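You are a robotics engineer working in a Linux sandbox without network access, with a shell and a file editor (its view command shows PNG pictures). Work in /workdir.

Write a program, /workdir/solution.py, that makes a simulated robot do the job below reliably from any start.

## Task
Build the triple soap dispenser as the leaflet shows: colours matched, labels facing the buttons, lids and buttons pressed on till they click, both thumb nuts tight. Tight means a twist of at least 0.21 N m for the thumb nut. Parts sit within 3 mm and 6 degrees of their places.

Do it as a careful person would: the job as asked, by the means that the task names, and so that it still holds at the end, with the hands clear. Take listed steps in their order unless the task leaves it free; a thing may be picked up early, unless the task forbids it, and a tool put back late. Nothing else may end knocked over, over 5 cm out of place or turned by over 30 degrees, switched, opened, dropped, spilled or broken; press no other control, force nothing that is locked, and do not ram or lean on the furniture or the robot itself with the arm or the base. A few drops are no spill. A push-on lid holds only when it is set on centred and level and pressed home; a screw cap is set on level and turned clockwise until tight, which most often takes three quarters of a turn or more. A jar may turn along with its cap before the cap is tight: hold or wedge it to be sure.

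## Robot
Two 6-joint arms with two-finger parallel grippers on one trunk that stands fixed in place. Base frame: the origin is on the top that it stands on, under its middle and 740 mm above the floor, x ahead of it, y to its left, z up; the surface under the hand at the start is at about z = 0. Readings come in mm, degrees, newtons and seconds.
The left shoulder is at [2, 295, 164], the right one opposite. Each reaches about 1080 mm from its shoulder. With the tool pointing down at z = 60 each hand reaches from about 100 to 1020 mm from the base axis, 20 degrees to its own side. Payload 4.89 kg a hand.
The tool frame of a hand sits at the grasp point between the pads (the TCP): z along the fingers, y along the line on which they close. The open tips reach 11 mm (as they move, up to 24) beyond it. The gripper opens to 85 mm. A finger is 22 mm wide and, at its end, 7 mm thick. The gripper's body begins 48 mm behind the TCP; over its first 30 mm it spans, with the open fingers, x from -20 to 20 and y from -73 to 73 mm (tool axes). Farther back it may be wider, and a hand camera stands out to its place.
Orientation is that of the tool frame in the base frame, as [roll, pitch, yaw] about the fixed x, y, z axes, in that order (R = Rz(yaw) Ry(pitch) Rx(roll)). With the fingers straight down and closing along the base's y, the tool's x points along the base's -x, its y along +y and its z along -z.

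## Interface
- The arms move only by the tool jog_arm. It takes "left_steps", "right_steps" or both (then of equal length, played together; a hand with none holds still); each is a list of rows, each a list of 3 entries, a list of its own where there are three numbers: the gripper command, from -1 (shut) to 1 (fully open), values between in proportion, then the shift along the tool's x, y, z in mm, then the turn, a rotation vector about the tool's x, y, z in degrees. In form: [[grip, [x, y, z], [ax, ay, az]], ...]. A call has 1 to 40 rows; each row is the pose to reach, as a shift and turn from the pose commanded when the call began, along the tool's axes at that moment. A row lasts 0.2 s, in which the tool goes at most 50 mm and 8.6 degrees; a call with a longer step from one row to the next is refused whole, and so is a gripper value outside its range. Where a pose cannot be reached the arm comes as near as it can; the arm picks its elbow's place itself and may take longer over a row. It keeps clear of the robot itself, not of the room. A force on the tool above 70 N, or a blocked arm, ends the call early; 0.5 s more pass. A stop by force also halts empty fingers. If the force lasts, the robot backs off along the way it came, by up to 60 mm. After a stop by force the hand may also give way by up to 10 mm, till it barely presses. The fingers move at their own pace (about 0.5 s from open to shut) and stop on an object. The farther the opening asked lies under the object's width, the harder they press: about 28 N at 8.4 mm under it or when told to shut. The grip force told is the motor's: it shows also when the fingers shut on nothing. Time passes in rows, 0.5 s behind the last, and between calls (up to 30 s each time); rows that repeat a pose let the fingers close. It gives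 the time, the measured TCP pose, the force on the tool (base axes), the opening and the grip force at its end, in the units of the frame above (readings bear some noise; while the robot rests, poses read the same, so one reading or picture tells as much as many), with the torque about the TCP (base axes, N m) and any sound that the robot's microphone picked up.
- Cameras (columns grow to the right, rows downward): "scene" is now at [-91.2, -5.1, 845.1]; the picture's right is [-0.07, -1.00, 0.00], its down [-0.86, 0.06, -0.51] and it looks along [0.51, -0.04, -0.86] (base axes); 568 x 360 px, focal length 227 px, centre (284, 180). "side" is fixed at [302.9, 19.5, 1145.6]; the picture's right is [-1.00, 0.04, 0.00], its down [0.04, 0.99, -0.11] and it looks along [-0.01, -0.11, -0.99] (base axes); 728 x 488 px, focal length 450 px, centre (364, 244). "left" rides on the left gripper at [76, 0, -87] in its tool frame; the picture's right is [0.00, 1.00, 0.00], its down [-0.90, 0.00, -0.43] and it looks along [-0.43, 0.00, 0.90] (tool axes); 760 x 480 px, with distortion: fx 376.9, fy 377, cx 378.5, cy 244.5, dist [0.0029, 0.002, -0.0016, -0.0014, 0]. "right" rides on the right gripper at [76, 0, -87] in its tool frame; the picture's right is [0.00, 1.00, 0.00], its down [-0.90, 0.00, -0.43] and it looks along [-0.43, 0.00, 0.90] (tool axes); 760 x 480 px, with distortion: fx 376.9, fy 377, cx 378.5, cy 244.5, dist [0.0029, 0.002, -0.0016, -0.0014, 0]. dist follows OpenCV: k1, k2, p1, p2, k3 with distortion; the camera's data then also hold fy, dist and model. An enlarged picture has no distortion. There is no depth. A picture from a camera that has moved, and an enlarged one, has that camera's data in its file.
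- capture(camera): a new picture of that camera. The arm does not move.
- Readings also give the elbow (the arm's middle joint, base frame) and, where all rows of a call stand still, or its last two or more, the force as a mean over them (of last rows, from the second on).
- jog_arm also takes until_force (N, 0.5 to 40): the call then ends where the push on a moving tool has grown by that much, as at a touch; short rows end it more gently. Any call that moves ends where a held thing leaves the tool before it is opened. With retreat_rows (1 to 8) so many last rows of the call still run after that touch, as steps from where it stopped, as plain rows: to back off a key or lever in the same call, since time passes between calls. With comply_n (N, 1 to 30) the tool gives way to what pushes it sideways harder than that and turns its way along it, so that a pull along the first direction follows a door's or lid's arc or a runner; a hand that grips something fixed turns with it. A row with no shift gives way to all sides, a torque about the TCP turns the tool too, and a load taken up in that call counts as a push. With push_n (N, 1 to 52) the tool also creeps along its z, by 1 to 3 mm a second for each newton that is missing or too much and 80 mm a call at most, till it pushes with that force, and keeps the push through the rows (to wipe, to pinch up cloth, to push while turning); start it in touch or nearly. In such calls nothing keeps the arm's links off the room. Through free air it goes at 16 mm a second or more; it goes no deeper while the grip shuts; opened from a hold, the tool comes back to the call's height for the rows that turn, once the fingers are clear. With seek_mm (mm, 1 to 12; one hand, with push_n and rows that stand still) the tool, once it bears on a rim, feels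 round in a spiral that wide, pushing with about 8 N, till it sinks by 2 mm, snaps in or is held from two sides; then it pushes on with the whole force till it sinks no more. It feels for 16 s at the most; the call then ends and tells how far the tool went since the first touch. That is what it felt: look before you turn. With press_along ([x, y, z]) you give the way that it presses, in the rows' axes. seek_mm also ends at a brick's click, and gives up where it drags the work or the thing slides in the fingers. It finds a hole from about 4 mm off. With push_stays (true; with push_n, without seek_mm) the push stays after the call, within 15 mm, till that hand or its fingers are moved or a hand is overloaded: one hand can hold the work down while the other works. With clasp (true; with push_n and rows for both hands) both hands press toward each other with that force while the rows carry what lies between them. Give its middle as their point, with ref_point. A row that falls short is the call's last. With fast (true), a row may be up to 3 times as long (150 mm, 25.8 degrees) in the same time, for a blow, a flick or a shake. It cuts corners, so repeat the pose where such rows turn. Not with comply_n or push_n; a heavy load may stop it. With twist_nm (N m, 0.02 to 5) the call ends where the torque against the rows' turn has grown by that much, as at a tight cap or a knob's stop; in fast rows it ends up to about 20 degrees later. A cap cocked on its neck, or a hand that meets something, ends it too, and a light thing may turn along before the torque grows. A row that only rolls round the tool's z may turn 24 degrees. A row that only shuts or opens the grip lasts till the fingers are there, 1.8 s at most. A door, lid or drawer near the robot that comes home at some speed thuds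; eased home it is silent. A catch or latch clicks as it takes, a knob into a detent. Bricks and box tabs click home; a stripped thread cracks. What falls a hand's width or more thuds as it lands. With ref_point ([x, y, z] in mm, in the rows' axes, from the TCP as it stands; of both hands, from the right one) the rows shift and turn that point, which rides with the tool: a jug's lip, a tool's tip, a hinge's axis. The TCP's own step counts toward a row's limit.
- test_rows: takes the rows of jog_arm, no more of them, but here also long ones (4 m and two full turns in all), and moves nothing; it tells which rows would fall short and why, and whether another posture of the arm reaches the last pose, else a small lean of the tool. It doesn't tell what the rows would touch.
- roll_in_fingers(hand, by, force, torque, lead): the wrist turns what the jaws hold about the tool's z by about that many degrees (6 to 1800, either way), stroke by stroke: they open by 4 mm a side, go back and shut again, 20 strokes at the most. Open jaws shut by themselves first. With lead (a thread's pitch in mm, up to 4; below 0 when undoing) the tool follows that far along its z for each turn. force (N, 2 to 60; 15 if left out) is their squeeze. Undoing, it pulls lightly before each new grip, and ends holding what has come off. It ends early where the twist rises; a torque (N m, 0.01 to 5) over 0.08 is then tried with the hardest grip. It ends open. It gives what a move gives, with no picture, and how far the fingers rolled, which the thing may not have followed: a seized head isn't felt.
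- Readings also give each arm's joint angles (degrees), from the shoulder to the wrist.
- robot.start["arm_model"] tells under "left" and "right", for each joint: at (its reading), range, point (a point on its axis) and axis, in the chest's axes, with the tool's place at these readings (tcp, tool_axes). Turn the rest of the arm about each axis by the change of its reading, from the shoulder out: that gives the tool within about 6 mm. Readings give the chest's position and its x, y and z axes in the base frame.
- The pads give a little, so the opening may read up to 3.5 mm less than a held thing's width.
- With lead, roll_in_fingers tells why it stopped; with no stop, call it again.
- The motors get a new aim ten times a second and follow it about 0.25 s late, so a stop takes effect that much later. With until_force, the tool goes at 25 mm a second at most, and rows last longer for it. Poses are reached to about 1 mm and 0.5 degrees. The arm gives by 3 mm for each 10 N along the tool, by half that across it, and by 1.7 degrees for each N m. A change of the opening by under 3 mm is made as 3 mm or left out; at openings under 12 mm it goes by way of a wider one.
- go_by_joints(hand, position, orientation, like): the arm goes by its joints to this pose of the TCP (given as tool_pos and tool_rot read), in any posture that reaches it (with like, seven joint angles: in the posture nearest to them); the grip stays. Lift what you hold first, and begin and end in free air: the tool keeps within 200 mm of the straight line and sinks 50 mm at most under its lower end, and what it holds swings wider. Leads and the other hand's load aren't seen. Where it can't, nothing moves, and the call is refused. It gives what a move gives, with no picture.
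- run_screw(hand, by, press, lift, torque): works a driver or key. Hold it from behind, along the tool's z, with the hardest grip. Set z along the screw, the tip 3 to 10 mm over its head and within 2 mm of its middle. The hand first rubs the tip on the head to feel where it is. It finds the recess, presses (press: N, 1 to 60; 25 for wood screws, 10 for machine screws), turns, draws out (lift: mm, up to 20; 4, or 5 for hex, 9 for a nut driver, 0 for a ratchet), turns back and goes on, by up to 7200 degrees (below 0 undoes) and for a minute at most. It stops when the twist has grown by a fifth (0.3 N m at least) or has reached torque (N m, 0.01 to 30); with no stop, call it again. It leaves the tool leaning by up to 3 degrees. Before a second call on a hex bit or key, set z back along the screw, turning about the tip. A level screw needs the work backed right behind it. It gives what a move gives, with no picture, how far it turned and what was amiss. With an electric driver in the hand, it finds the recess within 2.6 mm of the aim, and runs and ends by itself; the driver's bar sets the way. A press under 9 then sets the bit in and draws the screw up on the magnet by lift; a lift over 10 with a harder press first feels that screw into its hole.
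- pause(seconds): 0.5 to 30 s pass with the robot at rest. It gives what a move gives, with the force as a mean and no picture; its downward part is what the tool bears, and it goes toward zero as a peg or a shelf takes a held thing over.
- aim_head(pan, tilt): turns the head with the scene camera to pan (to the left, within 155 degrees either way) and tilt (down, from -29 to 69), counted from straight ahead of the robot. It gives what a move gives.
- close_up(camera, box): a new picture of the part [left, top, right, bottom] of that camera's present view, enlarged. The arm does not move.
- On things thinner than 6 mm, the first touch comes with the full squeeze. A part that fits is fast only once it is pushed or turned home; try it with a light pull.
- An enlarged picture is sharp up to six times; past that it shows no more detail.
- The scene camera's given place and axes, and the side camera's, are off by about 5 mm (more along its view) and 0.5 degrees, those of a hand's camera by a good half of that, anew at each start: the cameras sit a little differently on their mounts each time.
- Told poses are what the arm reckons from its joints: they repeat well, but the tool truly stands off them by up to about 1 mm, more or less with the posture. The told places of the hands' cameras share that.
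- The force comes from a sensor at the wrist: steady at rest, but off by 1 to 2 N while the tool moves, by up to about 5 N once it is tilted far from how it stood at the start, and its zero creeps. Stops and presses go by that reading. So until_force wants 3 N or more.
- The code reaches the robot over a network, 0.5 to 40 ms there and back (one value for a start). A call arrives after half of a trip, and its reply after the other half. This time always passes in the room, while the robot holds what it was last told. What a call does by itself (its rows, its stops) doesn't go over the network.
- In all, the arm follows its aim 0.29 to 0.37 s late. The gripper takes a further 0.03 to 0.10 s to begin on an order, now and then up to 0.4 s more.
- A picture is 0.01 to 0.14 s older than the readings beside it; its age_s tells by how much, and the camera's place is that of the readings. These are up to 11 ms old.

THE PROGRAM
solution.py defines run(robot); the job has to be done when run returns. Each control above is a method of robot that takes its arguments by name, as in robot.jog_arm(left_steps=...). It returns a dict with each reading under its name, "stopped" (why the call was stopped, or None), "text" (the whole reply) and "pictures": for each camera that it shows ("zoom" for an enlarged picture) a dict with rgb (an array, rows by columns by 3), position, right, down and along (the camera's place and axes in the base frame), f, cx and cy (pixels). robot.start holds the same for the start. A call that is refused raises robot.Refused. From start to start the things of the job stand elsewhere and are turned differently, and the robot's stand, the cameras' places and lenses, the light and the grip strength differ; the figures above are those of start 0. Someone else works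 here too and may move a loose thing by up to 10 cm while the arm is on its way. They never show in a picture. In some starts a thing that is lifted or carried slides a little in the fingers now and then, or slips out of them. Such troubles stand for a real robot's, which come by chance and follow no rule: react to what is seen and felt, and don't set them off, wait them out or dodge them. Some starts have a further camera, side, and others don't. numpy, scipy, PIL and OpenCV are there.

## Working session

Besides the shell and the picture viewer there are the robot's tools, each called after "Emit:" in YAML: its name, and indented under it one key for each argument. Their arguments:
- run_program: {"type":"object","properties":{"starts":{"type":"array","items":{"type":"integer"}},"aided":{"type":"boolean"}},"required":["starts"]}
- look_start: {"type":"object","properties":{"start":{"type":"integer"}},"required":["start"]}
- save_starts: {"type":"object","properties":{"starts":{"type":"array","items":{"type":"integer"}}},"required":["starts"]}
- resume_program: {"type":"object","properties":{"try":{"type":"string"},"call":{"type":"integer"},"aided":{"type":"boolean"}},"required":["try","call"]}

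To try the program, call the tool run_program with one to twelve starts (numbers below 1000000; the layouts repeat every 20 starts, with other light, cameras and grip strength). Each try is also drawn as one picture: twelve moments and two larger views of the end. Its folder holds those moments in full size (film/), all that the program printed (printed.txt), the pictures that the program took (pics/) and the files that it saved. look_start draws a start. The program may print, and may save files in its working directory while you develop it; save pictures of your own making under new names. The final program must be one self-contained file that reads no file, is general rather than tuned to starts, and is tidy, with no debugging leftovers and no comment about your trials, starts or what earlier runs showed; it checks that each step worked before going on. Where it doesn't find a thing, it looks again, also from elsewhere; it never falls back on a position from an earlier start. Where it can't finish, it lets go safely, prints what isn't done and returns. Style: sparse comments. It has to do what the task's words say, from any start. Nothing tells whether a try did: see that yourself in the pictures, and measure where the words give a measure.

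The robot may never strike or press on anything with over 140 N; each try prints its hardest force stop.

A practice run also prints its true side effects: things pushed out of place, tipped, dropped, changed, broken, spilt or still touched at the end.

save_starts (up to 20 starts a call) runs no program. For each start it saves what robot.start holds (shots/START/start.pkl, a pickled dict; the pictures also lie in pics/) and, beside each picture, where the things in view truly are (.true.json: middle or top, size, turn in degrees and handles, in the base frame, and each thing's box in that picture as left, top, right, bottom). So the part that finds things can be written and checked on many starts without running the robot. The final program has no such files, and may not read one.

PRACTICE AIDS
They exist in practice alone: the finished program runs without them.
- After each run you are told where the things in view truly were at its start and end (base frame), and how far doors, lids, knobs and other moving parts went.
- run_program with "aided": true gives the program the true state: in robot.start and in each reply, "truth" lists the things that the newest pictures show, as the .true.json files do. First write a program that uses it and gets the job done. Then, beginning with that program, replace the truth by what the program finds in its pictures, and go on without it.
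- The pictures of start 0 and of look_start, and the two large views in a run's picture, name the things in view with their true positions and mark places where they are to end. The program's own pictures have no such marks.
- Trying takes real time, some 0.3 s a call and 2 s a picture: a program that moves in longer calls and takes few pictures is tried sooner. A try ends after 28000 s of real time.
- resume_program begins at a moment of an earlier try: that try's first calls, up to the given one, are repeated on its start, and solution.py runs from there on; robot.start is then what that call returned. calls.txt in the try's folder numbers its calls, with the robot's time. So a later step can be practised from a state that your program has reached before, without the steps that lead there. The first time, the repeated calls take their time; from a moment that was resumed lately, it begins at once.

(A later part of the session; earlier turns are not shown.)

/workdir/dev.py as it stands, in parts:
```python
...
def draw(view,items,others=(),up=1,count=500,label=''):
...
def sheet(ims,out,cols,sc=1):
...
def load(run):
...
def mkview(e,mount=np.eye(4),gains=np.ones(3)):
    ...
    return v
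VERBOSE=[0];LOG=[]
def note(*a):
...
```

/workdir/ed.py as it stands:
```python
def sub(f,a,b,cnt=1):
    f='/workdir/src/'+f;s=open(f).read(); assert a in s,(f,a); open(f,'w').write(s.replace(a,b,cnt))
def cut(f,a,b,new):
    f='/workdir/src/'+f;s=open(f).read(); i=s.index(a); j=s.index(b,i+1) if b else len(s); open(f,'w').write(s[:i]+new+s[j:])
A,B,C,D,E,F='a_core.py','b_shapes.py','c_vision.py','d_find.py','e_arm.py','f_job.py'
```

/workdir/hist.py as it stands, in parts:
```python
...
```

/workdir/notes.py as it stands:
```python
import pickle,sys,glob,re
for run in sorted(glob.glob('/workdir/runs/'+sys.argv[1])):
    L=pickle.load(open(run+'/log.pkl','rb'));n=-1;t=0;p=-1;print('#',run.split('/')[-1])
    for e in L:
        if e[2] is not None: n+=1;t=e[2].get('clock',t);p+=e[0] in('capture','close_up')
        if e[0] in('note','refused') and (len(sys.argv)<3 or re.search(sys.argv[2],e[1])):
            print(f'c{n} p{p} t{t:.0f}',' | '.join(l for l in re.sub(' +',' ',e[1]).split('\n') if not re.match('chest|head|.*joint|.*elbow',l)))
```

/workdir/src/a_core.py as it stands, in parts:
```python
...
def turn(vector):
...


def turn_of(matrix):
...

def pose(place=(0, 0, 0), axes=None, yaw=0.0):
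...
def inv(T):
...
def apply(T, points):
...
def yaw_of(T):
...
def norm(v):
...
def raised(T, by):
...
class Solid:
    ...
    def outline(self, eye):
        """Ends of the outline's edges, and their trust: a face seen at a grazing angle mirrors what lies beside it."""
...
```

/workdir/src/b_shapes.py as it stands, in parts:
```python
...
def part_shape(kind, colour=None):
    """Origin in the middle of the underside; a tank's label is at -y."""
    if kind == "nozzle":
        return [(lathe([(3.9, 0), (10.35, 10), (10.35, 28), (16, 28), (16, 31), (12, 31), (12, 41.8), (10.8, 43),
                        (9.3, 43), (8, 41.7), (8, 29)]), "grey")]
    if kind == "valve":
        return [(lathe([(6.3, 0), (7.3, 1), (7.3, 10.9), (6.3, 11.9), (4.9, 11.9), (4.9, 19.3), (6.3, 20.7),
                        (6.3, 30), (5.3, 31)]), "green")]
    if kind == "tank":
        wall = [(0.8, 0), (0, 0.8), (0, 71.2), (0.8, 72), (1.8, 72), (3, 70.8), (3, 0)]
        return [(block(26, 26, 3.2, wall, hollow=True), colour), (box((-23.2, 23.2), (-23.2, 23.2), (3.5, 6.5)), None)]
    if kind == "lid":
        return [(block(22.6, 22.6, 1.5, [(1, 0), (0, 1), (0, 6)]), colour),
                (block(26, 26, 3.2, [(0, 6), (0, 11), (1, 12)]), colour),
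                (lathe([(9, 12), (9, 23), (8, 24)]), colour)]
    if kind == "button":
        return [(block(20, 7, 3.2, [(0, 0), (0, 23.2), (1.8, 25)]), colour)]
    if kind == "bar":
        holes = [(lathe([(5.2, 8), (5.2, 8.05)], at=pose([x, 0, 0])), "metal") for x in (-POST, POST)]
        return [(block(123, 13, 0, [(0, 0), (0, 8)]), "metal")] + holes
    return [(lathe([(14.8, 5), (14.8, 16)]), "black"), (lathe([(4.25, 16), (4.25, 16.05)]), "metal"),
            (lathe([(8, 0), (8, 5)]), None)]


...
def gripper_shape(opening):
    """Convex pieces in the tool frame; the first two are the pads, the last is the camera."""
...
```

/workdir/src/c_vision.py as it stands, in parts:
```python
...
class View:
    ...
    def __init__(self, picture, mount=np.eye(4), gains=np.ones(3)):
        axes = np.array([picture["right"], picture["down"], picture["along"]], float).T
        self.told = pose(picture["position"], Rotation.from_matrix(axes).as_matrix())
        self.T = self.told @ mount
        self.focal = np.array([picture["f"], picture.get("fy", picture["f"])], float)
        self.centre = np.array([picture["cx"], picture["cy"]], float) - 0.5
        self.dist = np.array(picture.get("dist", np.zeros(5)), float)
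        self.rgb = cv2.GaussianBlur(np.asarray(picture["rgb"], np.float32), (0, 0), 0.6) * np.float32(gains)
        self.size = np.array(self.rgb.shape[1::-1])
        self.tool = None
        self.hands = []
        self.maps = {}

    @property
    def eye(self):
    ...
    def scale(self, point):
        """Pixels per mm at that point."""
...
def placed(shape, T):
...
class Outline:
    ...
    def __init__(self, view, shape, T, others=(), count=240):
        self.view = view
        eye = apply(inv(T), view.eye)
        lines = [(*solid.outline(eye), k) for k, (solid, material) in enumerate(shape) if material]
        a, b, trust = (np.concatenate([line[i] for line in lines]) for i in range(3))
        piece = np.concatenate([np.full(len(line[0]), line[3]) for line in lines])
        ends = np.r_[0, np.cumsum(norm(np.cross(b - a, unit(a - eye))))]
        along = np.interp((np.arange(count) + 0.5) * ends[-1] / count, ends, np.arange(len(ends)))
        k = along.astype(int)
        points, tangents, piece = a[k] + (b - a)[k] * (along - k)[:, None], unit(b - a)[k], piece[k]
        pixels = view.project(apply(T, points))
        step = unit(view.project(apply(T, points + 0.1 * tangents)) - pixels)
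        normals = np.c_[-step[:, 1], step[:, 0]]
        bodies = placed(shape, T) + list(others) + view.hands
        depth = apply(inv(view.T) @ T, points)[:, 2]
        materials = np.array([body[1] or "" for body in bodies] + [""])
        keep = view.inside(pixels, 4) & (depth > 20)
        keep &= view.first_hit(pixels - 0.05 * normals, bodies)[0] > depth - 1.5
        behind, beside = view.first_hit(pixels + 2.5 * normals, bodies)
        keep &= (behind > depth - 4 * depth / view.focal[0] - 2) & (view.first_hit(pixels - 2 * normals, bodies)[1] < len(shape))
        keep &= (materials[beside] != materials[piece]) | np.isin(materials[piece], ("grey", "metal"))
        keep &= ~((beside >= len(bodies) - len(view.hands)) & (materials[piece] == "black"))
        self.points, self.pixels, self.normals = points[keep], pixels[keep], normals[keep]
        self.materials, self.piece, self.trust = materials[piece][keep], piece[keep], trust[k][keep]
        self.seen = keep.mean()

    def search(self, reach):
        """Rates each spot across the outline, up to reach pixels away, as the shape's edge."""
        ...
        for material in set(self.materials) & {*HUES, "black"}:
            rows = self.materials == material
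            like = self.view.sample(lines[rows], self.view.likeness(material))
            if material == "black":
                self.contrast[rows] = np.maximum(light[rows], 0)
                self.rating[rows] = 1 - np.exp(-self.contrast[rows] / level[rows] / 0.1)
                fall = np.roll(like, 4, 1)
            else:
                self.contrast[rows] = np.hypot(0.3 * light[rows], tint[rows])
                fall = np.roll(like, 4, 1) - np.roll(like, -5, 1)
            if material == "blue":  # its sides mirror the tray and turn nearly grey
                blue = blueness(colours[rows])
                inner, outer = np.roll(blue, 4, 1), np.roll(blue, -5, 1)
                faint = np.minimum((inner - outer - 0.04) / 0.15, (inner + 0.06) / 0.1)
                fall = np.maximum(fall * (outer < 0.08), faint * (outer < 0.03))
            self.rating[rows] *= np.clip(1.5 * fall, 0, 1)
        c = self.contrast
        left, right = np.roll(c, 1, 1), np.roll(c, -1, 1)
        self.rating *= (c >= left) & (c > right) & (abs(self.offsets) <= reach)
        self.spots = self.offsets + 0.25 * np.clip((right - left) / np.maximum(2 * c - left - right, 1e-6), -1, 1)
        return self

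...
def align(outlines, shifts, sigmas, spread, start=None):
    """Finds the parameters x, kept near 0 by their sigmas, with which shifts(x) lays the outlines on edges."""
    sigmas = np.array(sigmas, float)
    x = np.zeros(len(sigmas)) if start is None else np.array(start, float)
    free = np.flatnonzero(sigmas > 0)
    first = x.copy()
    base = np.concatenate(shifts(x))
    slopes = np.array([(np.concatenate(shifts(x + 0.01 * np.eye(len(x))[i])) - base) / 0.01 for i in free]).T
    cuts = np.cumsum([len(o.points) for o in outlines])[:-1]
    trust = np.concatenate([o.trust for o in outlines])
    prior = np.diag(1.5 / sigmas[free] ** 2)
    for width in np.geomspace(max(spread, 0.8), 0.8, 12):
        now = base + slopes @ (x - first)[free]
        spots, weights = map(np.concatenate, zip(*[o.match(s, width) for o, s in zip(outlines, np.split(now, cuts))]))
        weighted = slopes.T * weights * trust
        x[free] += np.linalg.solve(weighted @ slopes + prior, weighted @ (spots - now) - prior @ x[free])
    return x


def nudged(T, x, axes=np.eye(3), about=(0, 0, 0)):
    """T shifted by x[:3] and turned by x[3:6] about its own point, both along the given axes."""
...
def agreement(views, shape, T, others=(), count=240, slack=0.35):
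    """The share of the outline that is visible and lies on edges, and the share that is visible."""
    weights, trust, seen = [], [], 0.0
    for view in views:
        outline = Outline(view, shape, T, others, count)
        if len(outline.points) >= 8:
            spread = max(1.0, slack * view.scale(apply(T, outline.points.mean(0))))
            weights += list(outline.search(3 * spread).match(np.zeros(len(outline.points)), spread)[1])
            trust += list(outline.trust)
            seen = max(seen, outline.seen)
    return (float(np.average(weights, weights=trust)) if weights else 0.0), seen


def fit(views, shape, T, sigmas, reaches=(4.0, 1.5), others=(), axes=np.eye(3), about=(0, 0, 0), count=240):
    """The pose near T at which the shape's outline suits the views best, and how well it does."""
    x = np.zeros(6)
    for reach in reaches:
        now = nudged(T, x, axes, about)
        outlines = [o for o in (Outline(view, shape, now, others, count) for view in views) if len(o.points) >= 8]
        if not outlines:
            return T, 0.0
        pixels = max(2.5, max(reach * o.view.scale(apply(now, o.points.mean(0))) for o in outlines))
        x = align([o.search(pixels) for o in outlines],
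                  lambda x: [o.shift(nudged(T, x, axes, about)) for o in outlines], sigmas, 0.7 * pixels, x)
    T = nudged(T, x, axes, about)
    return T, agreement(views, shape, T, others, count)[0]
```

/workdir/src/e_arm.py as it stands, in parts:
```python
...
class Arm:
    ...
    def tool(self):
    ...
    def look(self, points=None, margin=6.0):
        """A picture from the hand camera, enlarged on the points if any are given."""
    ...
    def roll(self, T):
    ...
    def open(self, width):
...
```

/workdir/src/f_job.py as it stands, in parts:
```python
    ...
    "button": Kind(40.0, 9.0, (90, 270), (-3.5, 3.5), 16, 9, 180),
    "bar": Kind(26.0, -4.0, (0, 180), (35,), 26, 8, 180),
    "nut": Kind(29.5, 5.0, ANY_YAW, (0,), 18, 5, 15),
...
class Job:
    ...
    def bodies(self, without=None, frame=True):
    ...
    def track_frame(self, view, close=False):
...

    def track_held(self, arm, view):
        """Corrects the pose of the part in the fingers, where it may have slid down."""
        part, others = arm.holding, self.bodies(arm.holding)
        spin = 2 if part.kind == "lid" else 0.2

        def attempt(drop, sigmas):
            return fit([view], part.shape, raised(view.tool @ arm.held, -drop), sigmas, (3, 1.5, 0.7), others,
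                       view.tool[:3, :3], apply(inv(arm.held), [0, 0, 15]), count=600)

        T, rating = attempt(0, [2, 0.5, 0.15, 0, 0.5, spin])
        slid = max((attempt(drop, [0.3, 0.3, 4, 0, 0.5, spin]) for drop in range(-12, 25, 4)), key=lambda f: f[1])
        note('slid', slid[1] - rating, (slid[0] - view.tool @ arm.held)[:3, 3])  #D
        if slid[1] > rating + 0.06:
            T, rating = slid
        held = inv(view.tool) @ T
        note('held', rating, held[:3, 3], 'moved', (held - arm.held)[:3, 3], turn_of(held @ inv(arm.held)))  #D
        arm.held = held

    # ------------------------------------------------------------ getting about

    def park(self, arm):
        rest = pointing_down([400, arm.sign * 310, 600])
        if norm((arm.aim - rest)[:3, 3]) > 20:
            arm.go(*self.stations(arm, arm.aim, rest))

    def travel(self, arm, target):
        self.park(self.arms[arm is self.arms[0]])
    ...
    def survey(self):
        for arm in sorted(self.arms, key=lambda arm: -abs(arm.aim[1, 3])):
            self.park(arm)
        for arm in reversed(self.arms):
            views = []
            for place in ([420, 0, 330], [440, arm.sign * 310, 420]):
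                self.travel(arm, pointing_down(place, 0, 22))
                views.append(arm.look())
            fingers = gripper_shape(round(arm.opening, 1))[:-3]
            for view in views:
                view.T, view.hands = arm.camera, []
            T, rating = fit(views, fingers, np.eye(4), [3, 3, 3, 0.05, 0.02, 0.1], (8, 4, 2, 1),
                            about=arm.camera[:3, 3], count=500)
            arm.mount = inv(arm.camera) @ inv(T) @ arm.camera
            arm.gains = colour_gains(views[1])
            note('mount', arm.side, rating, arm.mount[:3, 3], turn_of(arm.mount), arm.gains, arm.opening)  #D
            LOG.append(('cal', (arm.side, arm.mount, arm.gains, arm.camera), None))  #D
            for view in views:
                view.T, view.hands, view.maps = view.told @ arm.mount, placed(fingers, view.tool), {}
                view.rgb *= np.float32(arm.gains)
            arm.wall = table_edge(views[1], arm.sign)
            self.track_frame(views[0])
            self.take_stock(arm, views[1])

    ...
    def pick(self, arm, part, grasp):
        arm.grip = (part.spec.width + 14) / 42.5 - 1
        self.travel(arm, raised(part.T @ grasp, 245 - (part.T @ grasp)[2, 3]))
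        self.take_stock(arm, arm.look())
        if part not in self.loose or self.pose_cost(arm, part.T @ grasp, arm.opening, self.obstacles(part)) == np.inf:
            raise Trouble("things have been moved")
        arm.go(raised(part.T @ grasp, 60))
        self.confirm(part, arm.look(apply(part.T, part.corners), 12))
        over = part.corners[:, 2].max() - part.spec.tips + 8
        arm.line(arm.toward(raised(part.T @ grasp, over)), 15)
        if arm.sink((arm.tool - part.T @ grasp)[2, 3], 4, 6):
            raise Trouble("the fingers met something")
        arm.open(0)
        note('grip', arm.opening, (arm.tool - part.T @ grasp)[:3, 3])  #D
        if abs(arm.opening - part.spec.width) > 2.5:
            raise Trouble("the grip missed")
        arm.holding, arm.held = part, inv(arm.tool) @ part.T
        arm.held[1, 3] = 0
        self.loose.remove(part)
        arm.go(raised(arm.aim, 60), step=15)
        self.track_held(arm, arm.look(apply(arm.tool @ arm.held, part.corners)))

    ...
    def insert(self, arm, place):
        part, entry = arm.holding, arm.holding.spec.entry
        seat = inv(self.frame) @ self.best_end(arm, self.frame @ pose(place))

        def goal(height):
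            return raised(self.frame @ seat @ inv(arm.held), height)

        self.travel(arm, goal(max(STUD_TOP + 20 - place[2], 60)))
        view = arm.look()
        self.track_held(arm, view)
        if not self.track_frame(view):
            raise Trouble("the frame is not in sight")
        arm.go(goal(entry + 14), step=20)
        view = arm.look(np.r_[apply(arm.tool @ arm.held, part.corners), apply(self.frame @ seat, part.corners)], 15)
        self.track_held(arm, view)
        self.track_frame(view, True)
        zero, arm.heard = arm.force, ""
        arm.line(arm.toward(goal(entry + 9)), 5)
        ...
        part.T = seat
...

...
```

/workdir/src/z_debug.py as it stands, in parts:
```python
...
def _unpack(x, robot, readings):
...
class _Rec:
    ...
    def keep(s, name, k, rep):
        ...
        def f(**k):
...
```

```bash
cd /workdir && cat >> dev.py <<'E'
NAMES={'nozzle':'nozzle','valve':'valve','tank':'soap tank','lid':'lid','button':'button','bar':'bar','nut':'nut'}
exec(open('/workdir/src/z_debug.py').read().split('def _snap')[0].split('_J = []')[1])
def restore(state,readings):
    job=object.__new__(Job);job.__dict__.update({k:_unpack(v,None,readings) for k,v in state.items()});return job
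def tool_of(r,side): return pose(r[side+'_tool_pos'],Rotation.from_euler('xyz',r[side+'_tool_rot'],degrees=True).as_matrix())
def moments(run):
    """(call, picture index, state, entry, notes that follow)"""
    L,P=load(run);n=-1;p=-1;out=[]
    for i,e in enumerate(L):
        if e[0]=='state': s=e[1]
        if e[2] is None: continue
        n+=1
        if e[0] in('capture','close_up'):
            p+=1;out.append((n,p,s,e,[x[1] for x in itertools.takewhile(lambda x:x[2] is None,L[i+1:]) if x[0]=='note']))
    return out
def revive(m):
    job=restore(m[2],m[3][2]);arm=job.arms[m[3][1]['camera']=='right'];v=mkview(m[3],arm.mount,arm.gains);v.tool=v.told@inv(arm.camera)
    v.hands=placed(gripper_shape(round(arm.opening,1))[:-3],v.tool)
    return job,arm,v
def runs(g): return [r.split('/')[-1] for r in sorted(glob.glob('/workdir/runs/'+g))]
def true_near(r,kind,place):
    ts=[t for t in r.get('truth',[]) if NAMES[kind] in t['name']]
    return min(ts,key=lambda t:norm(t['centre']-place)) if ts else None
E
cat > slides.py <<'E'
from dev import *
for run in runs(sys.argv[1]):
    L=pickle.load(open(f'runs/{run}/log.pkl','rb'));n=-1;acc={};kind=None;side=None;ref=None;out=[];seen={}
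    for e in L:
        if e[0]=='note':
            w=e[1].split()
            if w[0]=='=====': kind=w[1]
            if w[0]=='plan': side=w[1]
            if w[0]=='grip': ref='new'
            if w[0] in('hover','TROUBLE','plan'): ref=None
        if e[2] is None and ref is not 'new': continue
        if e[2] is not None: n+=1;acc.update(e[2])
        if ref is None: continue
        T=tool_of(acc,side);t=true_near(acc,kind,T[:3,3])
        if not t or norm(t['centre']-T[:3,3])>90: continue
        q=apply(inv(T),t['centre'])
        if not isinstance(ref,str) and (norm(q-ref[0])>1.9 or abs(t['tilt']-ref[1])>2): out.append(f"c{n} {kind} {np.round(q-ref[0],1)} tilt {ref[1]}>{t['tilt']}")
        ref=q,t['tilt']
    print(run,'; '.join(out))
E
python3 slides.py '01[56]*' 2>&1 | grep -v Warn; python3 hist.py 016_start104 'soap tank' 294 300 left | cut -c1-120;python3 hist.py 016_start106 'soap tank' 257 262 left| cut -c1-120; python3 hist.py 016_start108 'soap tank' 237 242 left| cut -c1-120;  python3 hist.py 016_start103 'button' 438 443 right| cut -c1-120
```

```text
  if e[2] is None and ref is not 'new': continue
015_start100 c238 tank [-0.1 -0.7 11.7] tilt 0>2
015_start105 
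015_start115 c235 tank [-0.1  2.2  0.4] tilt 0>0; c265 tank [ 0.1  2.4 -0. ] tilt 0>0; c502 button [-0.7 -1.1 -5.1] tilt 0>0; c503 button [ 0.2  0.1 -4.9] tilt 0>0; c537 bar [-0.   0.   2.3] tilt 0>3; c540 bar [-0.1 -0.4 -0.8] tilt 3>0
016_start101 
016_start102 c119 valve [-0.7  0.2  2. ] tilt 1>0; c324 tank [-0.  -0.4  4.3] tilt 0>1; c503 button [-0.4 -0.3 -0.1] tilt 0>3; c506 button [-1.9 -1.  46. ] tilt 0>0; c521 button [-0.3  0.9  3.7] tilt 0>1; c567 button [ 0.7  0.5 -5.3] tilt 0>0; c568 button [ 0.6 -0.2 -5.7] tilt 0>0; c602 bar [0.  0.6 4.8] tilt 0>4
016_start103 c32 nozzle [-0.1 -0.3 -2.4] tilt 0>0; c38 nozzle [0.  0.4 0.3] tilt 0>3; c118 valve [ 0.6 -0.8  1.9] tilt 1>1
016_start104 c500 button [ 0.9 -0.  -0.1] tilt 0>10
016_start106 c236 tank [-0.7  0.3  4.1] tilt 0>1; c523 button [ 0.7  0.3 -4.1] tilt 0>0; c524 button [-0.3  0.2 -4.9] tilt 0>0
016_start107 c542 button [-0.1  1.2 -5.2] tilt 0>0; c543 button [ 0.1 -0.1 -4.6] tilt 0>0; c570 bar [0.  0.4 2.7] tilt 0>3
016_start108 c541 button [ 0.4 -0.  -7.3] tilt 0>0; c542 button [-0.   0.1 -4.3] tilt 0>0
016_start109 
016_start110 c60 nozzle [ 0.2  0.4 -0.6] tilt 1>4; c465 button [0.2 0.2 2.4] tilt 0>0; c510 button [ 1.  -0.4 -4.2] tilt 0>0; c511 button [ 0.1  0.4 -5.9] tilt 0>0
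294 capture 419.6 [454.4 354.1 244.7] 65.9 [452.0, 355.0, 40.0] -100.0 0 [  0.8  -3.2 204.7]  
295 jog_arm 421.8 [454.7 353.  131.3] 65.9 [438.0, 295.0, 40.0] -104.0 0 [-59.7  -6.1  91.5]  
296 jog_arm 422.8 [453.9 355.5 131.5] 65.9 [433.0, 270.0, 40.0] -105.0 0 [-87.5  -5.3  91.8]  
298 close_up 423.8 [453.9 355.5 131.5] 65.9 [433.0, 270.0, 40.0] -105.0 0 [-87.5  -5.3  91.8]  
     seen tank blue 0.00 [453.62 354.51 3.97] -100.30 moved [0. 0. 0.]
     TROUBLE it is not where it was
     ===== tank blue [70.0, 0, 78.0]
299 jog_arm 429.0 [440.2 310.7 419.7] 65.9 [433.0, 270.0, 40.0] -105.0 0 [-136.8  -41.3  354.2]  
257 capture 380.2 [387.5 178.9 243.9] 66.2 [387.0, 179.0, 40.0] -95.0 0 [ -0.8   0.5 203.9]  
258 jog_arm 382.4 [387.5 179.  130.5] 66.2 [389.0, 240.0, 40.0] -95.0 0 [-61.2   4.1  90.3]  
259 jog_arm 383.5 [387.6 178.9 132.7] 66.2 [389.0, 249.0, 40.0] -95.0 0 [-70.2   5.2  92.5]  
261 close_up 384.5 [387.6 178.9 132.7] 66.2 [389.0, 249.0, 40.0] -95.0 0 [-70.2   5.2  92.5]  
     seen tank red 0.01 [388.31 179.96 4.44] -95.27 moved [0.49 1.18 0. ]
     TROUBLE it is not where it was
     ===== tank red [0.0, 0, 78.0]
262 jog_arm 389.3 [439.4 310.  420.6] 66.2 [402.0, 350.0, 40.0] -95.0 0 [-106.1   39.5  367.5]  
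238 capture 338.8 [446.9 254.5 244.3] 66.0 [446.0, 255.0, 40.0] -94.0 0 [ -1.1   0.6 204.3]  
239 jog_arm 340.9 [446.9 255.  131.1] 66.0 [395.0, 253.0, 40.0] -96.0 0 [ 5.6 51.4 91.2]  
241 close_up 341.9 [446.9 255.  131.4] 66.0 [395.0, 253.0, 40.0] -96.0 0 [ 5.6 51.4 91.5]  
     seen tank yellow 0.02 [444.39 251.69 4.4 ] -94.47 moved [-2.89 -3.09 0. ]
     TROUBLE it is not where it was
     ===== tank yellow [-70.0, 0, 78.0]
242 jog_arm 346.7 [439.4 310.1 419.2] 66.0 [452.0, 341.0, 40.0] -94.0 0 [-152.6   31.5  347.3]  
439 capture 592.1 [ 339.5 -394.3  244.7] 54.4 [342.0, -395.0, 17.0] -82.0 0 [ -2.8  -0.2 227.7]  
440 jog_arm 594.3 [ 339.4 -394.9   95.2] 54.4 [370.0, -383.0, 17.0] -87.0 2 [-32.1   8.2  78.1]  
442 close_up 595.3 [ 339.5 -395.2   95.1] 54.4 [331.0, -310.0, 17.0] -82.0 0 [-2.4 85.9 77.8]  
     seen button yellow 0.00 [ 341.99 -394.24 3.87] 97.34 moved [0. 0. 0.]
     TROUBLE it is not where it was
     ===== button yellow [-70.0, -47.2, 78.0]
443 jog_arm 598.9 [ 440.9 -309.2  419. ] 54.4 [414.0, -364.0, 11.0] -79.0 90 [-127.5  -50.2  389.1]  
```

```bash
cd /workdir && cat > show.py <<'E'
# show.py RUN:pic ... : pictures with the state's outlines (before the update; with + after track_held)
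from dev import *
ims=[];cache={};VERBOSE[0]=1
sc=float(sys.argv[1])
for a in sys.argv[2:]:
    run,p=a.split(':')
    if run not in cache: cache[run]=moments('*'+run if '_' not in run else run)
    m=cache[run][int(p.rstrip('+-'))];job,arm,v=revive(m)
    if p[-1]=='+': job.track_held(arm,v)
    items=[(q.shape,q.T) for q in job.loose]+([(arm.holding.shape,v.tool@arm.held)] if arm.holding else [])
    ims.append(draw(v,items if p[-1]!='-' else [],label=a[-9:]))
sheet(ims,'/tmp/a.png',int(1.9/sc),sc)
E
python3 show.py .6 016_start104:98+ 016_start104:100 016_start106:90+ 016_start106:96 016_start110:93 016_start110:94 016_start104:70 016_start110:64 016_start109:10+
```

```text
slid 0.01 [ 0.84  0.02 -1.4 ]
held 0.71 [-3.39 -0.11 31.93] moved [-0.19 -0.11  0.16] [-0.   -0.46  0.05]
slid 0.0 [ 0.75 -0.07 -0.21]
held 0.45 [-0.77  0.13 34.63] moved [-1.03 -0.01  0.15] [ 0.   -2.17 -0.31]
slid 0.05 [ 1.5   1.82 -2.37]
held 0.48 [ 0.2   0.14 57.07] moved [-0.8   0.14  0.06] [ 0.   -0.47  0.01]
```

View /tmp/a.png

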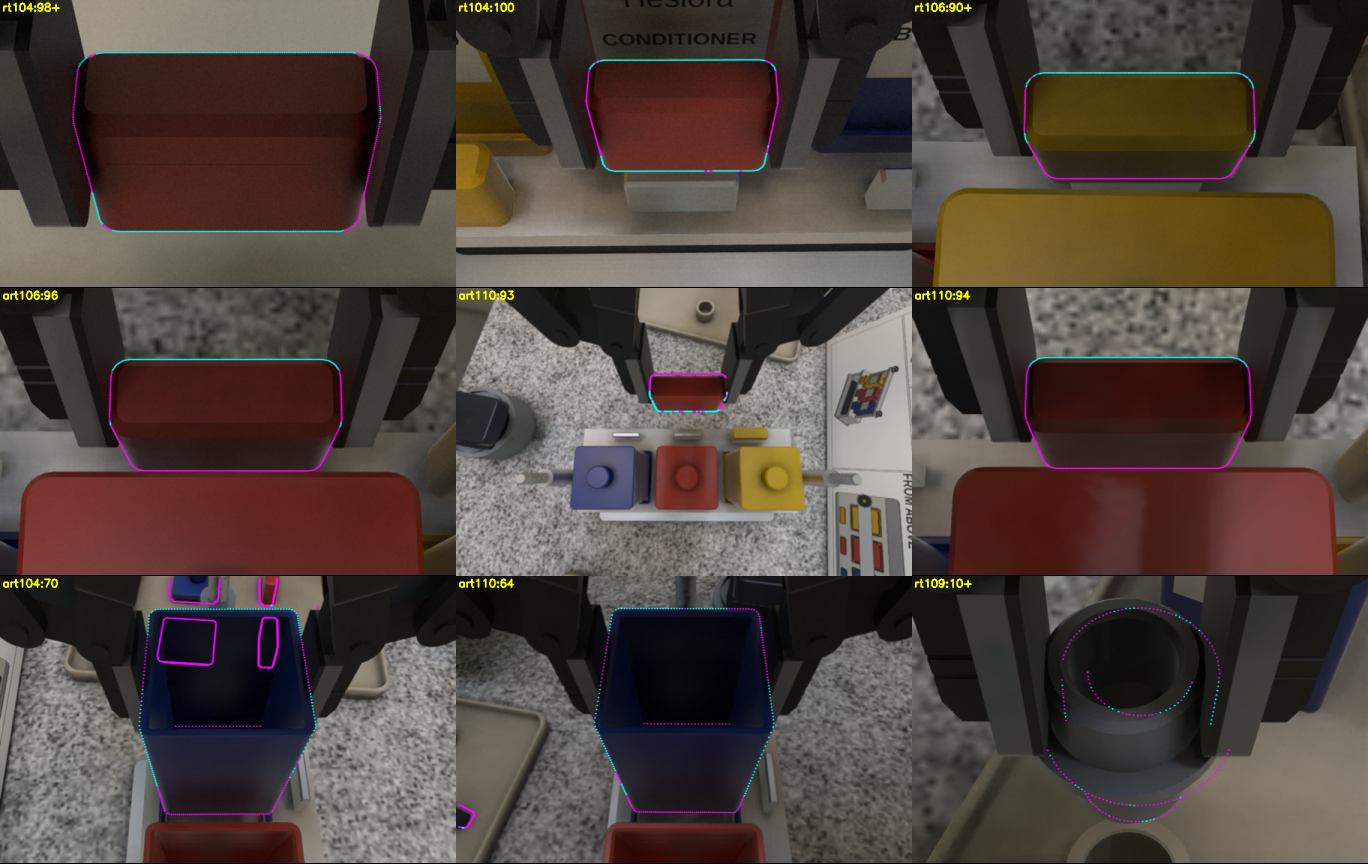

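```bash
cd /workdir && python3 notes.py '01[56]*' 'mount' | grep -v '#' | cut -d' ' -f5- | paste - - | sed 's/ \+/ /g'; python3 notes.py 016_start107 | awk '{c=substr($1,2)+0; if (c>=560 && c<=582 || c>=594 && c<=606) print}' | cut -c1-120;  python3 show.py .6 016_start107:102 016_start107:103+ 016_start107:104 016_start107:105 016_start109:2- 016_start109:3- >/dev/null
```

```text
right 0.59 [-0.8 -0.13 5.51] [ 0. 0.02 -0.24] [1.01 1.01 0.98] 85.20	left 0.61 [-0.6 -1.69 2.45] [ 0. 0.01 -0.02] [1.03 1. 0.97] 85.20
right 0.63 [ 1.73 2.44 -2.46] [ 0. -0.03 0.07] [0.97 1. 1.03] 85.30	left 0.66 [ 3.92 -0.71 -3. ] [-0. 0.01 -0.17] [0.98 1. 1.02] 85.30
right 0.63 [ 6.5 -0.96 4.51] [ 0. 0.02 -0.08] [0.93 1. 1.09] 85.10	left 0.66 [ 0.23 -2.75 -0.04] [ 0. -0.02 0.13] [1.02 0.98 1.01] 85.10
right 0.62 [2.38 2.74 4.46] [-0. 0.01 0. ] [0.97 1. 1.03] 85.10	left 0.67 [-4.48 2.32 1.28] [-0. -0.01 -0.02] [0.95 1.01 1.06] 85.10
right 0.66 [-3.22 2.67 4.83] [-0. -0.01 0.06] [1.01 0.99 1. ] 85.20	left 0.66 [ 0.29 -2.09 -4.5 ] [-0. 0. -0.07] [1. 0.99 1.01] 85.20
right 0.65 [-0.24 -0.2 -2.6 ] [-0. -0.02 -0.02] [0.98 1. 1.02] 85.20	left 0.67 [-0.46 0.08 5.16] [ 0. -0.03 0.21] [1.02 1. 0.99] 85.20
right 0.68 [-1.67 0.39 1.76] [ 0. 0. -0.01] [0.99 1. 1.01] 85.00	left 0.64 [ 5.76 -0.49 -3.99] [0. 0.02 0.09] [1. 0.99 1.01] 85.00
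right 0.68 [ 1.34 2.53 -1.28] [-0. 0.04 -0.13] [0.93 1. 1.08] 85.30	left 0.63 [ 2.31 -1.74 0.77] [-0. 0.07 -0.09] [1.01 0.99 1. ] 85.30
right 0.65 [ 1.26 -2.22 -2.11] [ 0. -0.01 -0.28] [0.94 1.01 1.06] 85.10	left 0.64 [-1.37 1.69 3.92] [-0. -0.02 0.02] [0.96 1.01 1.04] 85.10
right 0.65 [-0.13 3.83 4.56] [-0. -0.02 -0.35] [0.99 1. 1.01] 85.10	left 0.63 [-1.05 0.97 -3.08] [0. 0.03 0.04] [0.98 1. 1.02] 85.10
right 0.68 [ 0.55 -0.97 1.58] [-0. 0. 0.2] [0.99 1. 1.01] 85.20	left 0.50 [3.39 2.59 3.32] [0. 0.01 0. ] [0.95 1. 1.05] 85.20
right 0.63 [2.57 0.23 0.29] [-0. -0.02 -0.04] [0.99 1. 1.02] 85.10	left 0.61 [-1.62 -0.14 5.38] [ 0. 0.04 -0.32] [0.96 0.99 1.05] 85.10
c563 p102 t804 seen bar None 0.76 [ 438.67 -297.51 12.3 ] 89.48 moved [-0.87 1.5 -0.3 ]
c566 p102 t808 grip 25.80 [0.01 0.01 0.39]
c569 p103 t811 slid 0.02 [ 0. -0.92 -0.59]
c569 p103 t811 held 0.79 [-36.03 0.08 19.93] moved [-1.02 0.08 -0.47] [ 0. -1.17 0.12]
c572 p104 t818 slid 0.01 [ 0.61 -0.03 -1.33]
c572 p104 t818 held 0.70 [-35.07 0.19 20.55] moved [0.96 0.1 0.62] [ 0. 0.88 -0.18]
c572 p104 t818 frame False 0.72 [325.26 -24.96 -0.22] 172.54 moved [0.2 1.16 0.17]
c575 p105 t823 slid 0.00 [ 0.12 -0.11 -0.77]
c575 p105 t823 held 0.71 [-35.18 0.12 20.97] moved [-0.11 -0.07 0.42] [-0. 0.62 -0.02]
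c575 p105 t823 frame True 0.69 [325.36 -25. -0.45] 172.62 moved [ 0.1 -0.05 -0.23]
c577 p105 t827 hover [-0.48 0.75 30.13] [-0.4 0.7 -1.8]
c578 p105 t829 touch 25.78 [ 0.4 -0.5 2.3]
c579 p105 t830 more 25.78 [-0.4 -1.2 7.1] 1
c580 p105 t830 more 25.78 [-0.6 -0.9 7.2] 2
c581 p105 t831 more 25.78 [-0.5 -0.9 7.2] 3
c582 p105 t832 more 25.78 [-1.6 -1.3 10. ] 4
c594 p105 t843 more 25.38 [-3.5 -0.1 9.1] 16
c594 p105 t843 down 25.38 [-2.21 2.8 25.36]
c594 p105 t843 TROUBLE it does not go in
c598 p106 t847 slid -0.01 [-0.65 0.08 -0.03]
c598 p106 t847 held 0.72 [-34.46 0.14 20.17] moved [ 0.72 0.02 -0.8 ] [-0. -1.52 -0.02]
c598 p106 t847 frame False 0.69 [325.35 -25.09 -0.17] 172.58 moved [-0.01 -0.08 0.28]
c601 p107 t851 slid 0.00 [-0.6 0.1 0.28]
c601 p107 t851 held 0.72 [-33.74 0.14 20.11] moved [ 0.71 -0.01 -0.06] [ 0. -0.05 -0.05]
c601 p107 t851 frame True 0.69 [325.27 -24.8 -0.53] 172.61 moved [-0.08 0.29 -0.36]
c603 p107 t855 hover [ 0.39 -0.38 30.29] [-0.4 0.6 -1.3]
c604 p107 t857 touch 25.19 [ 0.5 -0.3 1.8]
c605 p107 t858 more 25.09 [-0.6 -0.9 6. ] 1
c606 p107 t858 more 25.09 [-1.5 -1.6 9. ] 2
```

View /tmp/a.png

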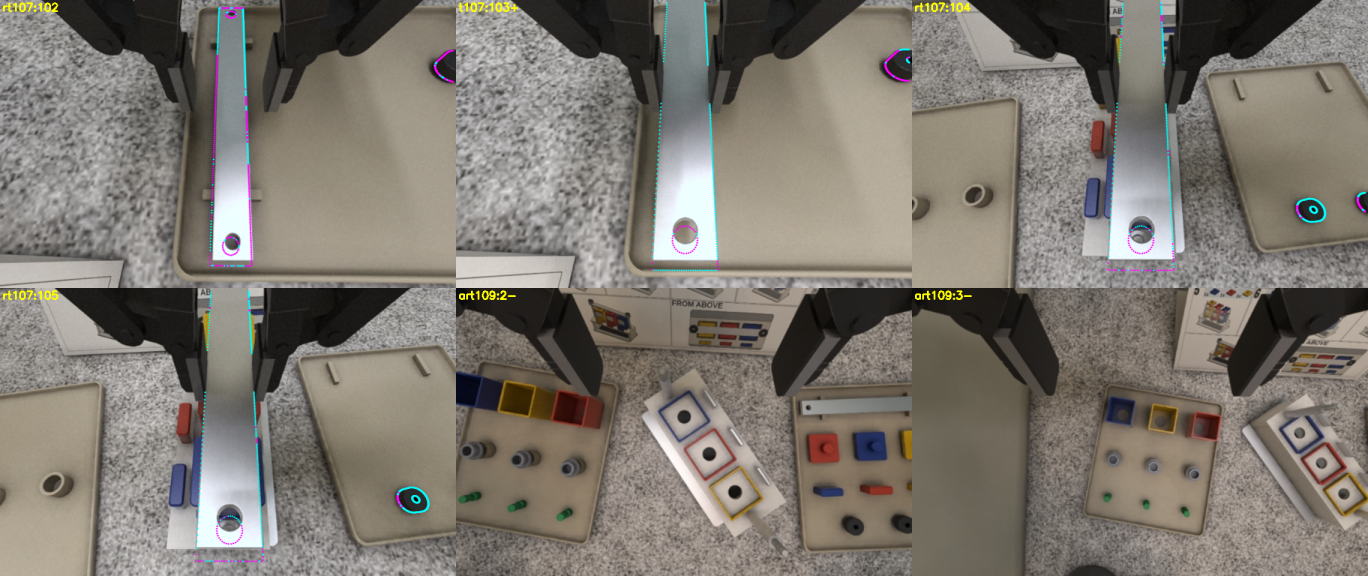

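```bash
cd /workdir && python3 - <<'E'
from ed import *
sub(C,'''    prior = np.diag(1.5 / sigmas[free] ** 2)
''','''    detail = sum(len(o.points) * o.scale ** 2 for o in outlines)
    prior = np.diag((1.5 + 0.002 * detail) / sigmas[free] ** 2)
''')
sub(C,'''        self.seen = keep.mean()
''','''        self.seen = keep.mean()
        self.scale = view.focal[0] / depth[keep].mean() if keep.any() else 1.0
''')
sub(C,'spread = max(1.0, slack * view.scale(apply(T, outline.points.mean(0))))','spread = max(1.0, slack * outline.scale)')
sub(C,'max(reach * o.view.scale(apply(now, o.points.mean(0))) for o in outlines))','max(reach * o.scale for o in outlines))')
sub(C,'''            else:
                self.contrast[rows] = np.hypot(0.3 * light[rows], tint[rows])
                fall = np.roll(like, 4, 1) - np.roll(like, -5, 1)
''','''            else:
                self.contrast[rows] = np.hypot(0.3 * light[rows], tint[rows])
                fall = np.roll(like, 4, 1) - np.roll(like, -5, 1)
''')
sub(C,'''            self.rating[rows] *= np.clip(1.5 * fall, 0, 1)
''','''            self.rating[rows] *= np.clip(1.5 * fall, self.view.benefit, 1)
''')
sub(C,'''        self.hands = []
        self.maps = {}''','''        self.hands = []
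        self.benefit = 0.0  # how much an edge counts that lacks the colour expected
        self.maps = {}''')
cut(F,'    def track_held(','    # ------------------------------------------------------------ getting about','''    def track_held(self, arm, view, fresh=False):
        """Corrects the pose of the part in the fingers, where it may have slid down or swung."""
        part, others = arm.holding, self.bodies(arm.holding)
        axes, pivot = view.tool[:3, :3], apply(inv(arm.held), [0, 0, 18])
        spin = 2 if part.kind == "lid" else 0.2
        sigmas = np.array([1.5, 0.4, 0.15, 0, 0.5, spin] if fresh else [0.15, 0.15, 0.3, 0, 0.4, spin / 4])
        view = copy.copy(view)
        view.benefit = 0.45

        def attempt(drop, swing, freedom):
            guess = raised(nudged(view.tool @ arm.held, np.array([0, 0, 0, 0, swing, 0]), axes, pivot), -drop)
            return fit([view], part.shape, guess, sigmas + freedom, (3, 1.5, 0.7), others, axes, pivot, 500)

        T, rating = attempt(0, 0, 0)
        swings = (-6, -3, 3, 6) if part.kind == "bar" else (-16, -8, 0, 8, 16)
        slid = max([attempt(drop, 0, [0, 0, 4, 0, 0, 0]) for drop in range(-8, 25, 4)], key=lambda f: f[1])
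        swung = max([attempt(0, swing, [0, 0, 0, 0, 5, 0]) for swing in swings], key=lambda f: f[1])
        note('slid', slid[1] - rating, (slid[0] - view.tool @ arm.held)[:3, 3], swung[1] - rating, turn_of(inv(view.tool) @ swung[0] @ inv(arm.held))[1])  #D
        T, rating = max([(T, rating), (slid[0], slid[1] - 0.05), (swung[0], swung[1] - 0.08)], key=lambda f: f[1])
        held = inv(view.tool) @ T
        note('held', rating, held[:3, 3], 'moved', (held - arm.held)[:3, 3], turn_of(held @ inv(arm.held)))  #D
        arm.held = held

''')
sub(F,'self.track_held(arm, arm.look(apply(arm.tool @ arm.held, part.corners)))','self.track_held(arm, arm.look(apply(arm.tool @ arm.held, part.corners)), True)')
sub(F,'(0, 180), (35,), 26','(0, 180), (0,), 26')
sub(F,'''            T, rating = fit(views, fingers, np.eye(4), [3, 3, 3, 0.05, 0.02, 0.1], (8, 4, 2, 1),
                            about=arm.camera[:3, 3], count=500)
''','''            T, rating = max((fit(views, fingers, pose(shift), [3, 3, 3, 0.05, 0.02, 0.2], (4, 2, 1),
                                 about=arm.camera[:3, 3], count=500)
                             for shift in itertools.product((-5, 0, 5), (-5, 0, 5), (-3, 3))), key=lambda f: f[1])
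''')
E
cat > b_mount.py <<'E'
from dev import *
for run in runs(sys.argv[1]):
    L,P=load(run);cal={e[1][0]:e[1][1:] for e in L if e[0]=='cal'}
    for side,k in(('right',0),('left',None)):
        es=[e for e in P if e[0]=='capture' and e[1]['camera']==side][:2];m,g,cam=cal[side]
        views=[mkview(e) for e in es];fingers=gripper_shape(round(es[1][2][side+'_opening'],1))[:-3]
        for v in views: v.T,v.hands=cam,[]
        t=time.time()
        R=sorted((fit(views, fingers, pose(shift), [3, 3, 3, 0.05, 0.02, 0.2], (4, 2, 1),about=cam[:3, 3], count=500) for shift in itertools.product((-5, 0, 5), (-5, 0, 5), (-3, 3))),key=lambda f:-f[1])
        M=inv(cam)@inv(R[0][0])@cam
        print(run,side,np.array([r[1] for r in R[::3]]),M[:3,3],(M-m)[:3,3],np.std([r[0][:3,3] for r in R[:3]],0),round(time.time()-t,1))
E
cat > b_held.py <<'E'
from dev import *
import dev
for run in runs(sys.argv[1]):
    out=[]
    for m in moments(run):
        if not any(n.startswith('held') for n in m[4]): continue
        job,arm,v=revive(m);fresh=not any(n.startswith('frame') for n in m[4])
        if not fresh: arm.held=held
        else: out.append(f'\n p{m[1]} {arm.holding.kind[:3]}{(arm.holding.colour or " ")[0]}')
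        N=[];dev.note=lambda *a:N.append(a);h0=arm.held
        job.track_held(arm,v,fresh);held=arm.held
        d=N[1][4];odd=N[0][1]>.05 or N[0][3]>.08 or N[1][1]<.55
        out.append(f' | {N[1][1]:.2f} {d[0]:4.1f} {d[2]:4.1f} {N[1][5][1]:4.1f}'+'*'*odd)
        if not fresh and m[3][0]=='close_up':
            for s in (3,9):
                arm.held=inv(v.tool)@raised(v.tool@held,s);job.track_held(arm,v);e=(arm.held-held)[:3,3]
                if abs(e[0])>.5 or abs(e[2])>1.5: out.append(f' S{s}:{e[0]:.1f},{e[2]:.1f}*')
    print(run,'\n'.join(l for l in ''.join(out).split('\n') if '*' in l or len(sys.argv)>2))
E
export OMP_NUM_THREADS=1 OPENBLAS_NUM_THREADS=1; python3 b_mount.py '016_start10[1479]' > /tmp/d1 & python3 b_held.py 016_start110 all; wait; cat /tmp/d1
```

```text
016_start110 
 p11 noz  | 0.73  0.2  0.0 -0.0 | 0.69 -0.1 -0.1  0.0 | 0.80  0.1  0.1  0.1
 p17 noz  | 0.76  0.1  0.0 -0.0 | 0.64 -0.1  0.1 -0.0 | 0.76  0.0  0.0  0.0
 p23 noz  | 0.76  0.0  0.0  0.0 | 0.68  0.0  0.0  0.1 | 0.78  0.0  0.1  0.0
 p29 val  | 0.62 -0.4 -0.0 -0.0 | 0.78  0.0  0.2 -0.0 | 0.63 -0.0 -0.1 -0.0 S3:-2.4,2.9* S9:-1.9,2.2*
 p35 val  | 0.61 -0.1 -0.0 -0.0 | 0.73 -7.4  9.5 -0.0* | 0.73  1.9 -2.7 -0.0* S3:1.6,-2.1*
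 p41 val  | 0.70 -0.1  0.0  0.1 | 0.84 -0.1  0.0 -0.3 | 0.82  0.0 -0.1  0.0 S3:1.3,-1.6* S9:2.1,-2.7*
 p48 tany | 0.73 -0.1  0.0 -0.1 | 0.74  0.0  0.2  0.1 | 0.66  0.1 -0.0  0.0
 p55 tanr | 0.77 -0.0  0.0 -0.0 | 0.75 -0.1  0.1 -0.0 | 0.75  0.1 -0.1  0.1
 p62 tanb | 0.72  0.1 -0.0  0.3 | 0.69 -0.1 -0.0  0.0 | 0.54  0.1  0.0  0.1*
 p68 lidy | 0.84 -0.1  0.1  0.3 | 0.86 -0.1  0.2  0.1 | 0.81 -0.0  0.1 -0.1
 p74 lidr | 0.89 -0.2  0.0  0.3 | 0.92 -0.1  0.1  0.0 | 0.80 -0.0  0.0 -0.1
 p80 lidb | 0.88 -0.5  0.0  0.2 | 0.92 -0.1  0.1  0.1 | 0.77 -0.0 -0.0 -0.1
 p86 buty | 0.56 -0.3 -0.0  0.1 | 0.84 -0.1  0.1 -0.1 | 0.55  0.7  0.2  2.4* S9:-0.7,1.1*
 p92 butr | 0.79  0.1 -0.0  0.2 | 0.87 -1.8  4.1  0.6* | 0.63 -0.1 -0.2 -0.0 S3:1.6,-2.1* S9:2.1,-2.6*
 p98 butb | 0.74 -0.4  0.0 -0.2 | 0.78 -0.0  0.1 -0.0 | 0.69 -0.0 -0.0 -0.1 S3:2.8,-2.6*
 p104 bar  | 0.85 -0.4 -0.3 -0.6 | 0.85 -0.0  0.1 -0.2 | 0.88 -0.0 -0.0 -0.1
 p110 nut  | 0.83  0.4  0.0 -0.0
 p113 nut  | 0.77 -0.8  1.3  0.1* | 0.82 -0.0  0.0  0.3 | 0.86  0.0  0.0  0.1
 p120 nut  | 0.80 -0.1 -0.0 -0.0
 p123 nut  | 0.75 -1.2  1.6  0.0* | 0.83 -0.0 -0.0  0.3 | 0.81  0.0  0.0  0.0
016_start101 right [0.62 0.62 0.42 0.39 0.29 0.17] [2.37 2.75 4.46] [-0.    0.    0.01] [0.   0.01 0.01] 1.3
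016_start101 left [0.67 0.66 0.41 0.36 0.22 0.19] [-4.51  2.32  1.3 ] [-0.03  0.    0.02] [0.01 0.   0.01] 1.3
016_start104 right [0.68 0.68 0.68 0.45 0.34 0.3 ] [-1.69  0.39  1.77] [-0.02 -0.01  0.01] [0.01 0.01 0.  ] 1.3
016_start104 left [0.63 0.63 0.39 0.27 0.2  0.11] [ 5.81 -0.51 -3.98] [ 0.06 -0.02  0.  ] [0.01 0.   0.01] 1.4
016_start107 right [0.63 0.63 0.42 0.34 0.32 0.21] [ 1.15 -2.23 -2.1 ] [-0.11 -0.    0.  ] [0.01 0.   0.02] 1.4
016_start107 left [0.64 0.64 0.47 0.41 0.34 0.24] [-1.39  1.68  3.92] [-0.02 -0.01 -0.01] [0.01 0.   0.01] 1.3
016_start109 right [0.68 0.68 0.44 0.35 0.29 0.25] [ 0.61 -0.97  1.57] [ 0.06  0.   -0.01] [0.01 0.   0.01] 1.3
016_start109 left [0.66 0.5  0.4  0.4  0.3  0.24] [ 0.79  4.44 10.01] [-2.6   1.85  6.68] [2.14 1.22 2.54] 1.4
```

```bash
cd /workdir && python3 - <<'E'
from ed import *
sub(F,'itertools.product((-5, 0, 5), (-5, 0, 5), (-3, 3))','itertools.product((-6, -2, 2, 6), (-6, -2, 2, 6), (-8, 0, 8))')
sub(F,'''        axes, pivot = view.tool[:3, :3], apply(inv(arm.held), [0, 0, 18])
''','''        axes, pivot = turn([0, 0, yaw_of(view.tool @ pose(yaw=90)) - 90]), apply(inv(arm.held), [0, 0, 18])
''')
sub(F,'''        view = arm.look()
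        self.track_held(arm, view)
        if not self.track_frame(view):''','''        self.track_held(arm, arm.look(apply(arm.tool @ arm.held, part.corners), 12))
        if not self.track_frame(arm.look()):''')
sub(B,'(14.8, 5), (14.8, 16)','(14.7, 5), (14.7, 16)')
E
sed -i "s/        if not fresh: arm.held=held/        if not fresh and m[3][0]=='capture': continue\n        if not fresh: arm.held=held/" b_held.py
export OMP_NUM_THREADS=1 OPENBLAS_NUM_THREADS=1; python3 b_held.py '016_start10[2346]' > /tmp/d1 & python3 b_held.py '016_start1[01][078]'; python3 b_held.py '015*';  wait; cat /tmp/d1
```

```text
016_start107  p91 butr | 0.79  0.4  0.0 -0.1 | 0.71  0.0  0.1  0.0 S3:2.8,-2.5*
 p97 butb | 0.79 -0.2  0.0 -0.2 | 0.68  0.1  0.2  0.1 S3:2.9,-2.4*
016_start108  p62 tanr | 0.70  0.0  0.7  0.4* | 0.74  0.1 -0.0  0.1
 p69 tanb | 0.69  0.2  0.8  0.4* | 0.60  0.1  0.0  0.1
 p93 buty | 0.77 -0.1  0.0 -0.2 | 0.69 -0.0 -0.0 -0.0 S3:2.7,-2.7*
 p105 butb | 0.75 -0.0  0.0 -0.2 | 0.70 -0.0 -0.0 -0.0 S3:2.7,-2.5*
 p111 bar  | 0.78 -0.7  1.3 -0.2*
016_start110  p62 tanb | 0.72  0.1 -0.0  0.3 | 0.54  0.0 -0.0  0.1*
 p86 buty | 0.56 -0.2 -0.1  0.1 | 0.55  0.6  0.2  2.1*
 p92 butr | 0.79  0.1 -0.0  0.2 | 0.54 -0.5  1.8 -0.1*
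 p98 butb | 0.74 -0.4  0.0 -0.2 | 0.69 -0.0 -0.0 -0.0 S3:2.6,-2.5*
Still running in the background as job /tmp/bash_jobs.1000/63078c6164ee (pid 4035).
```

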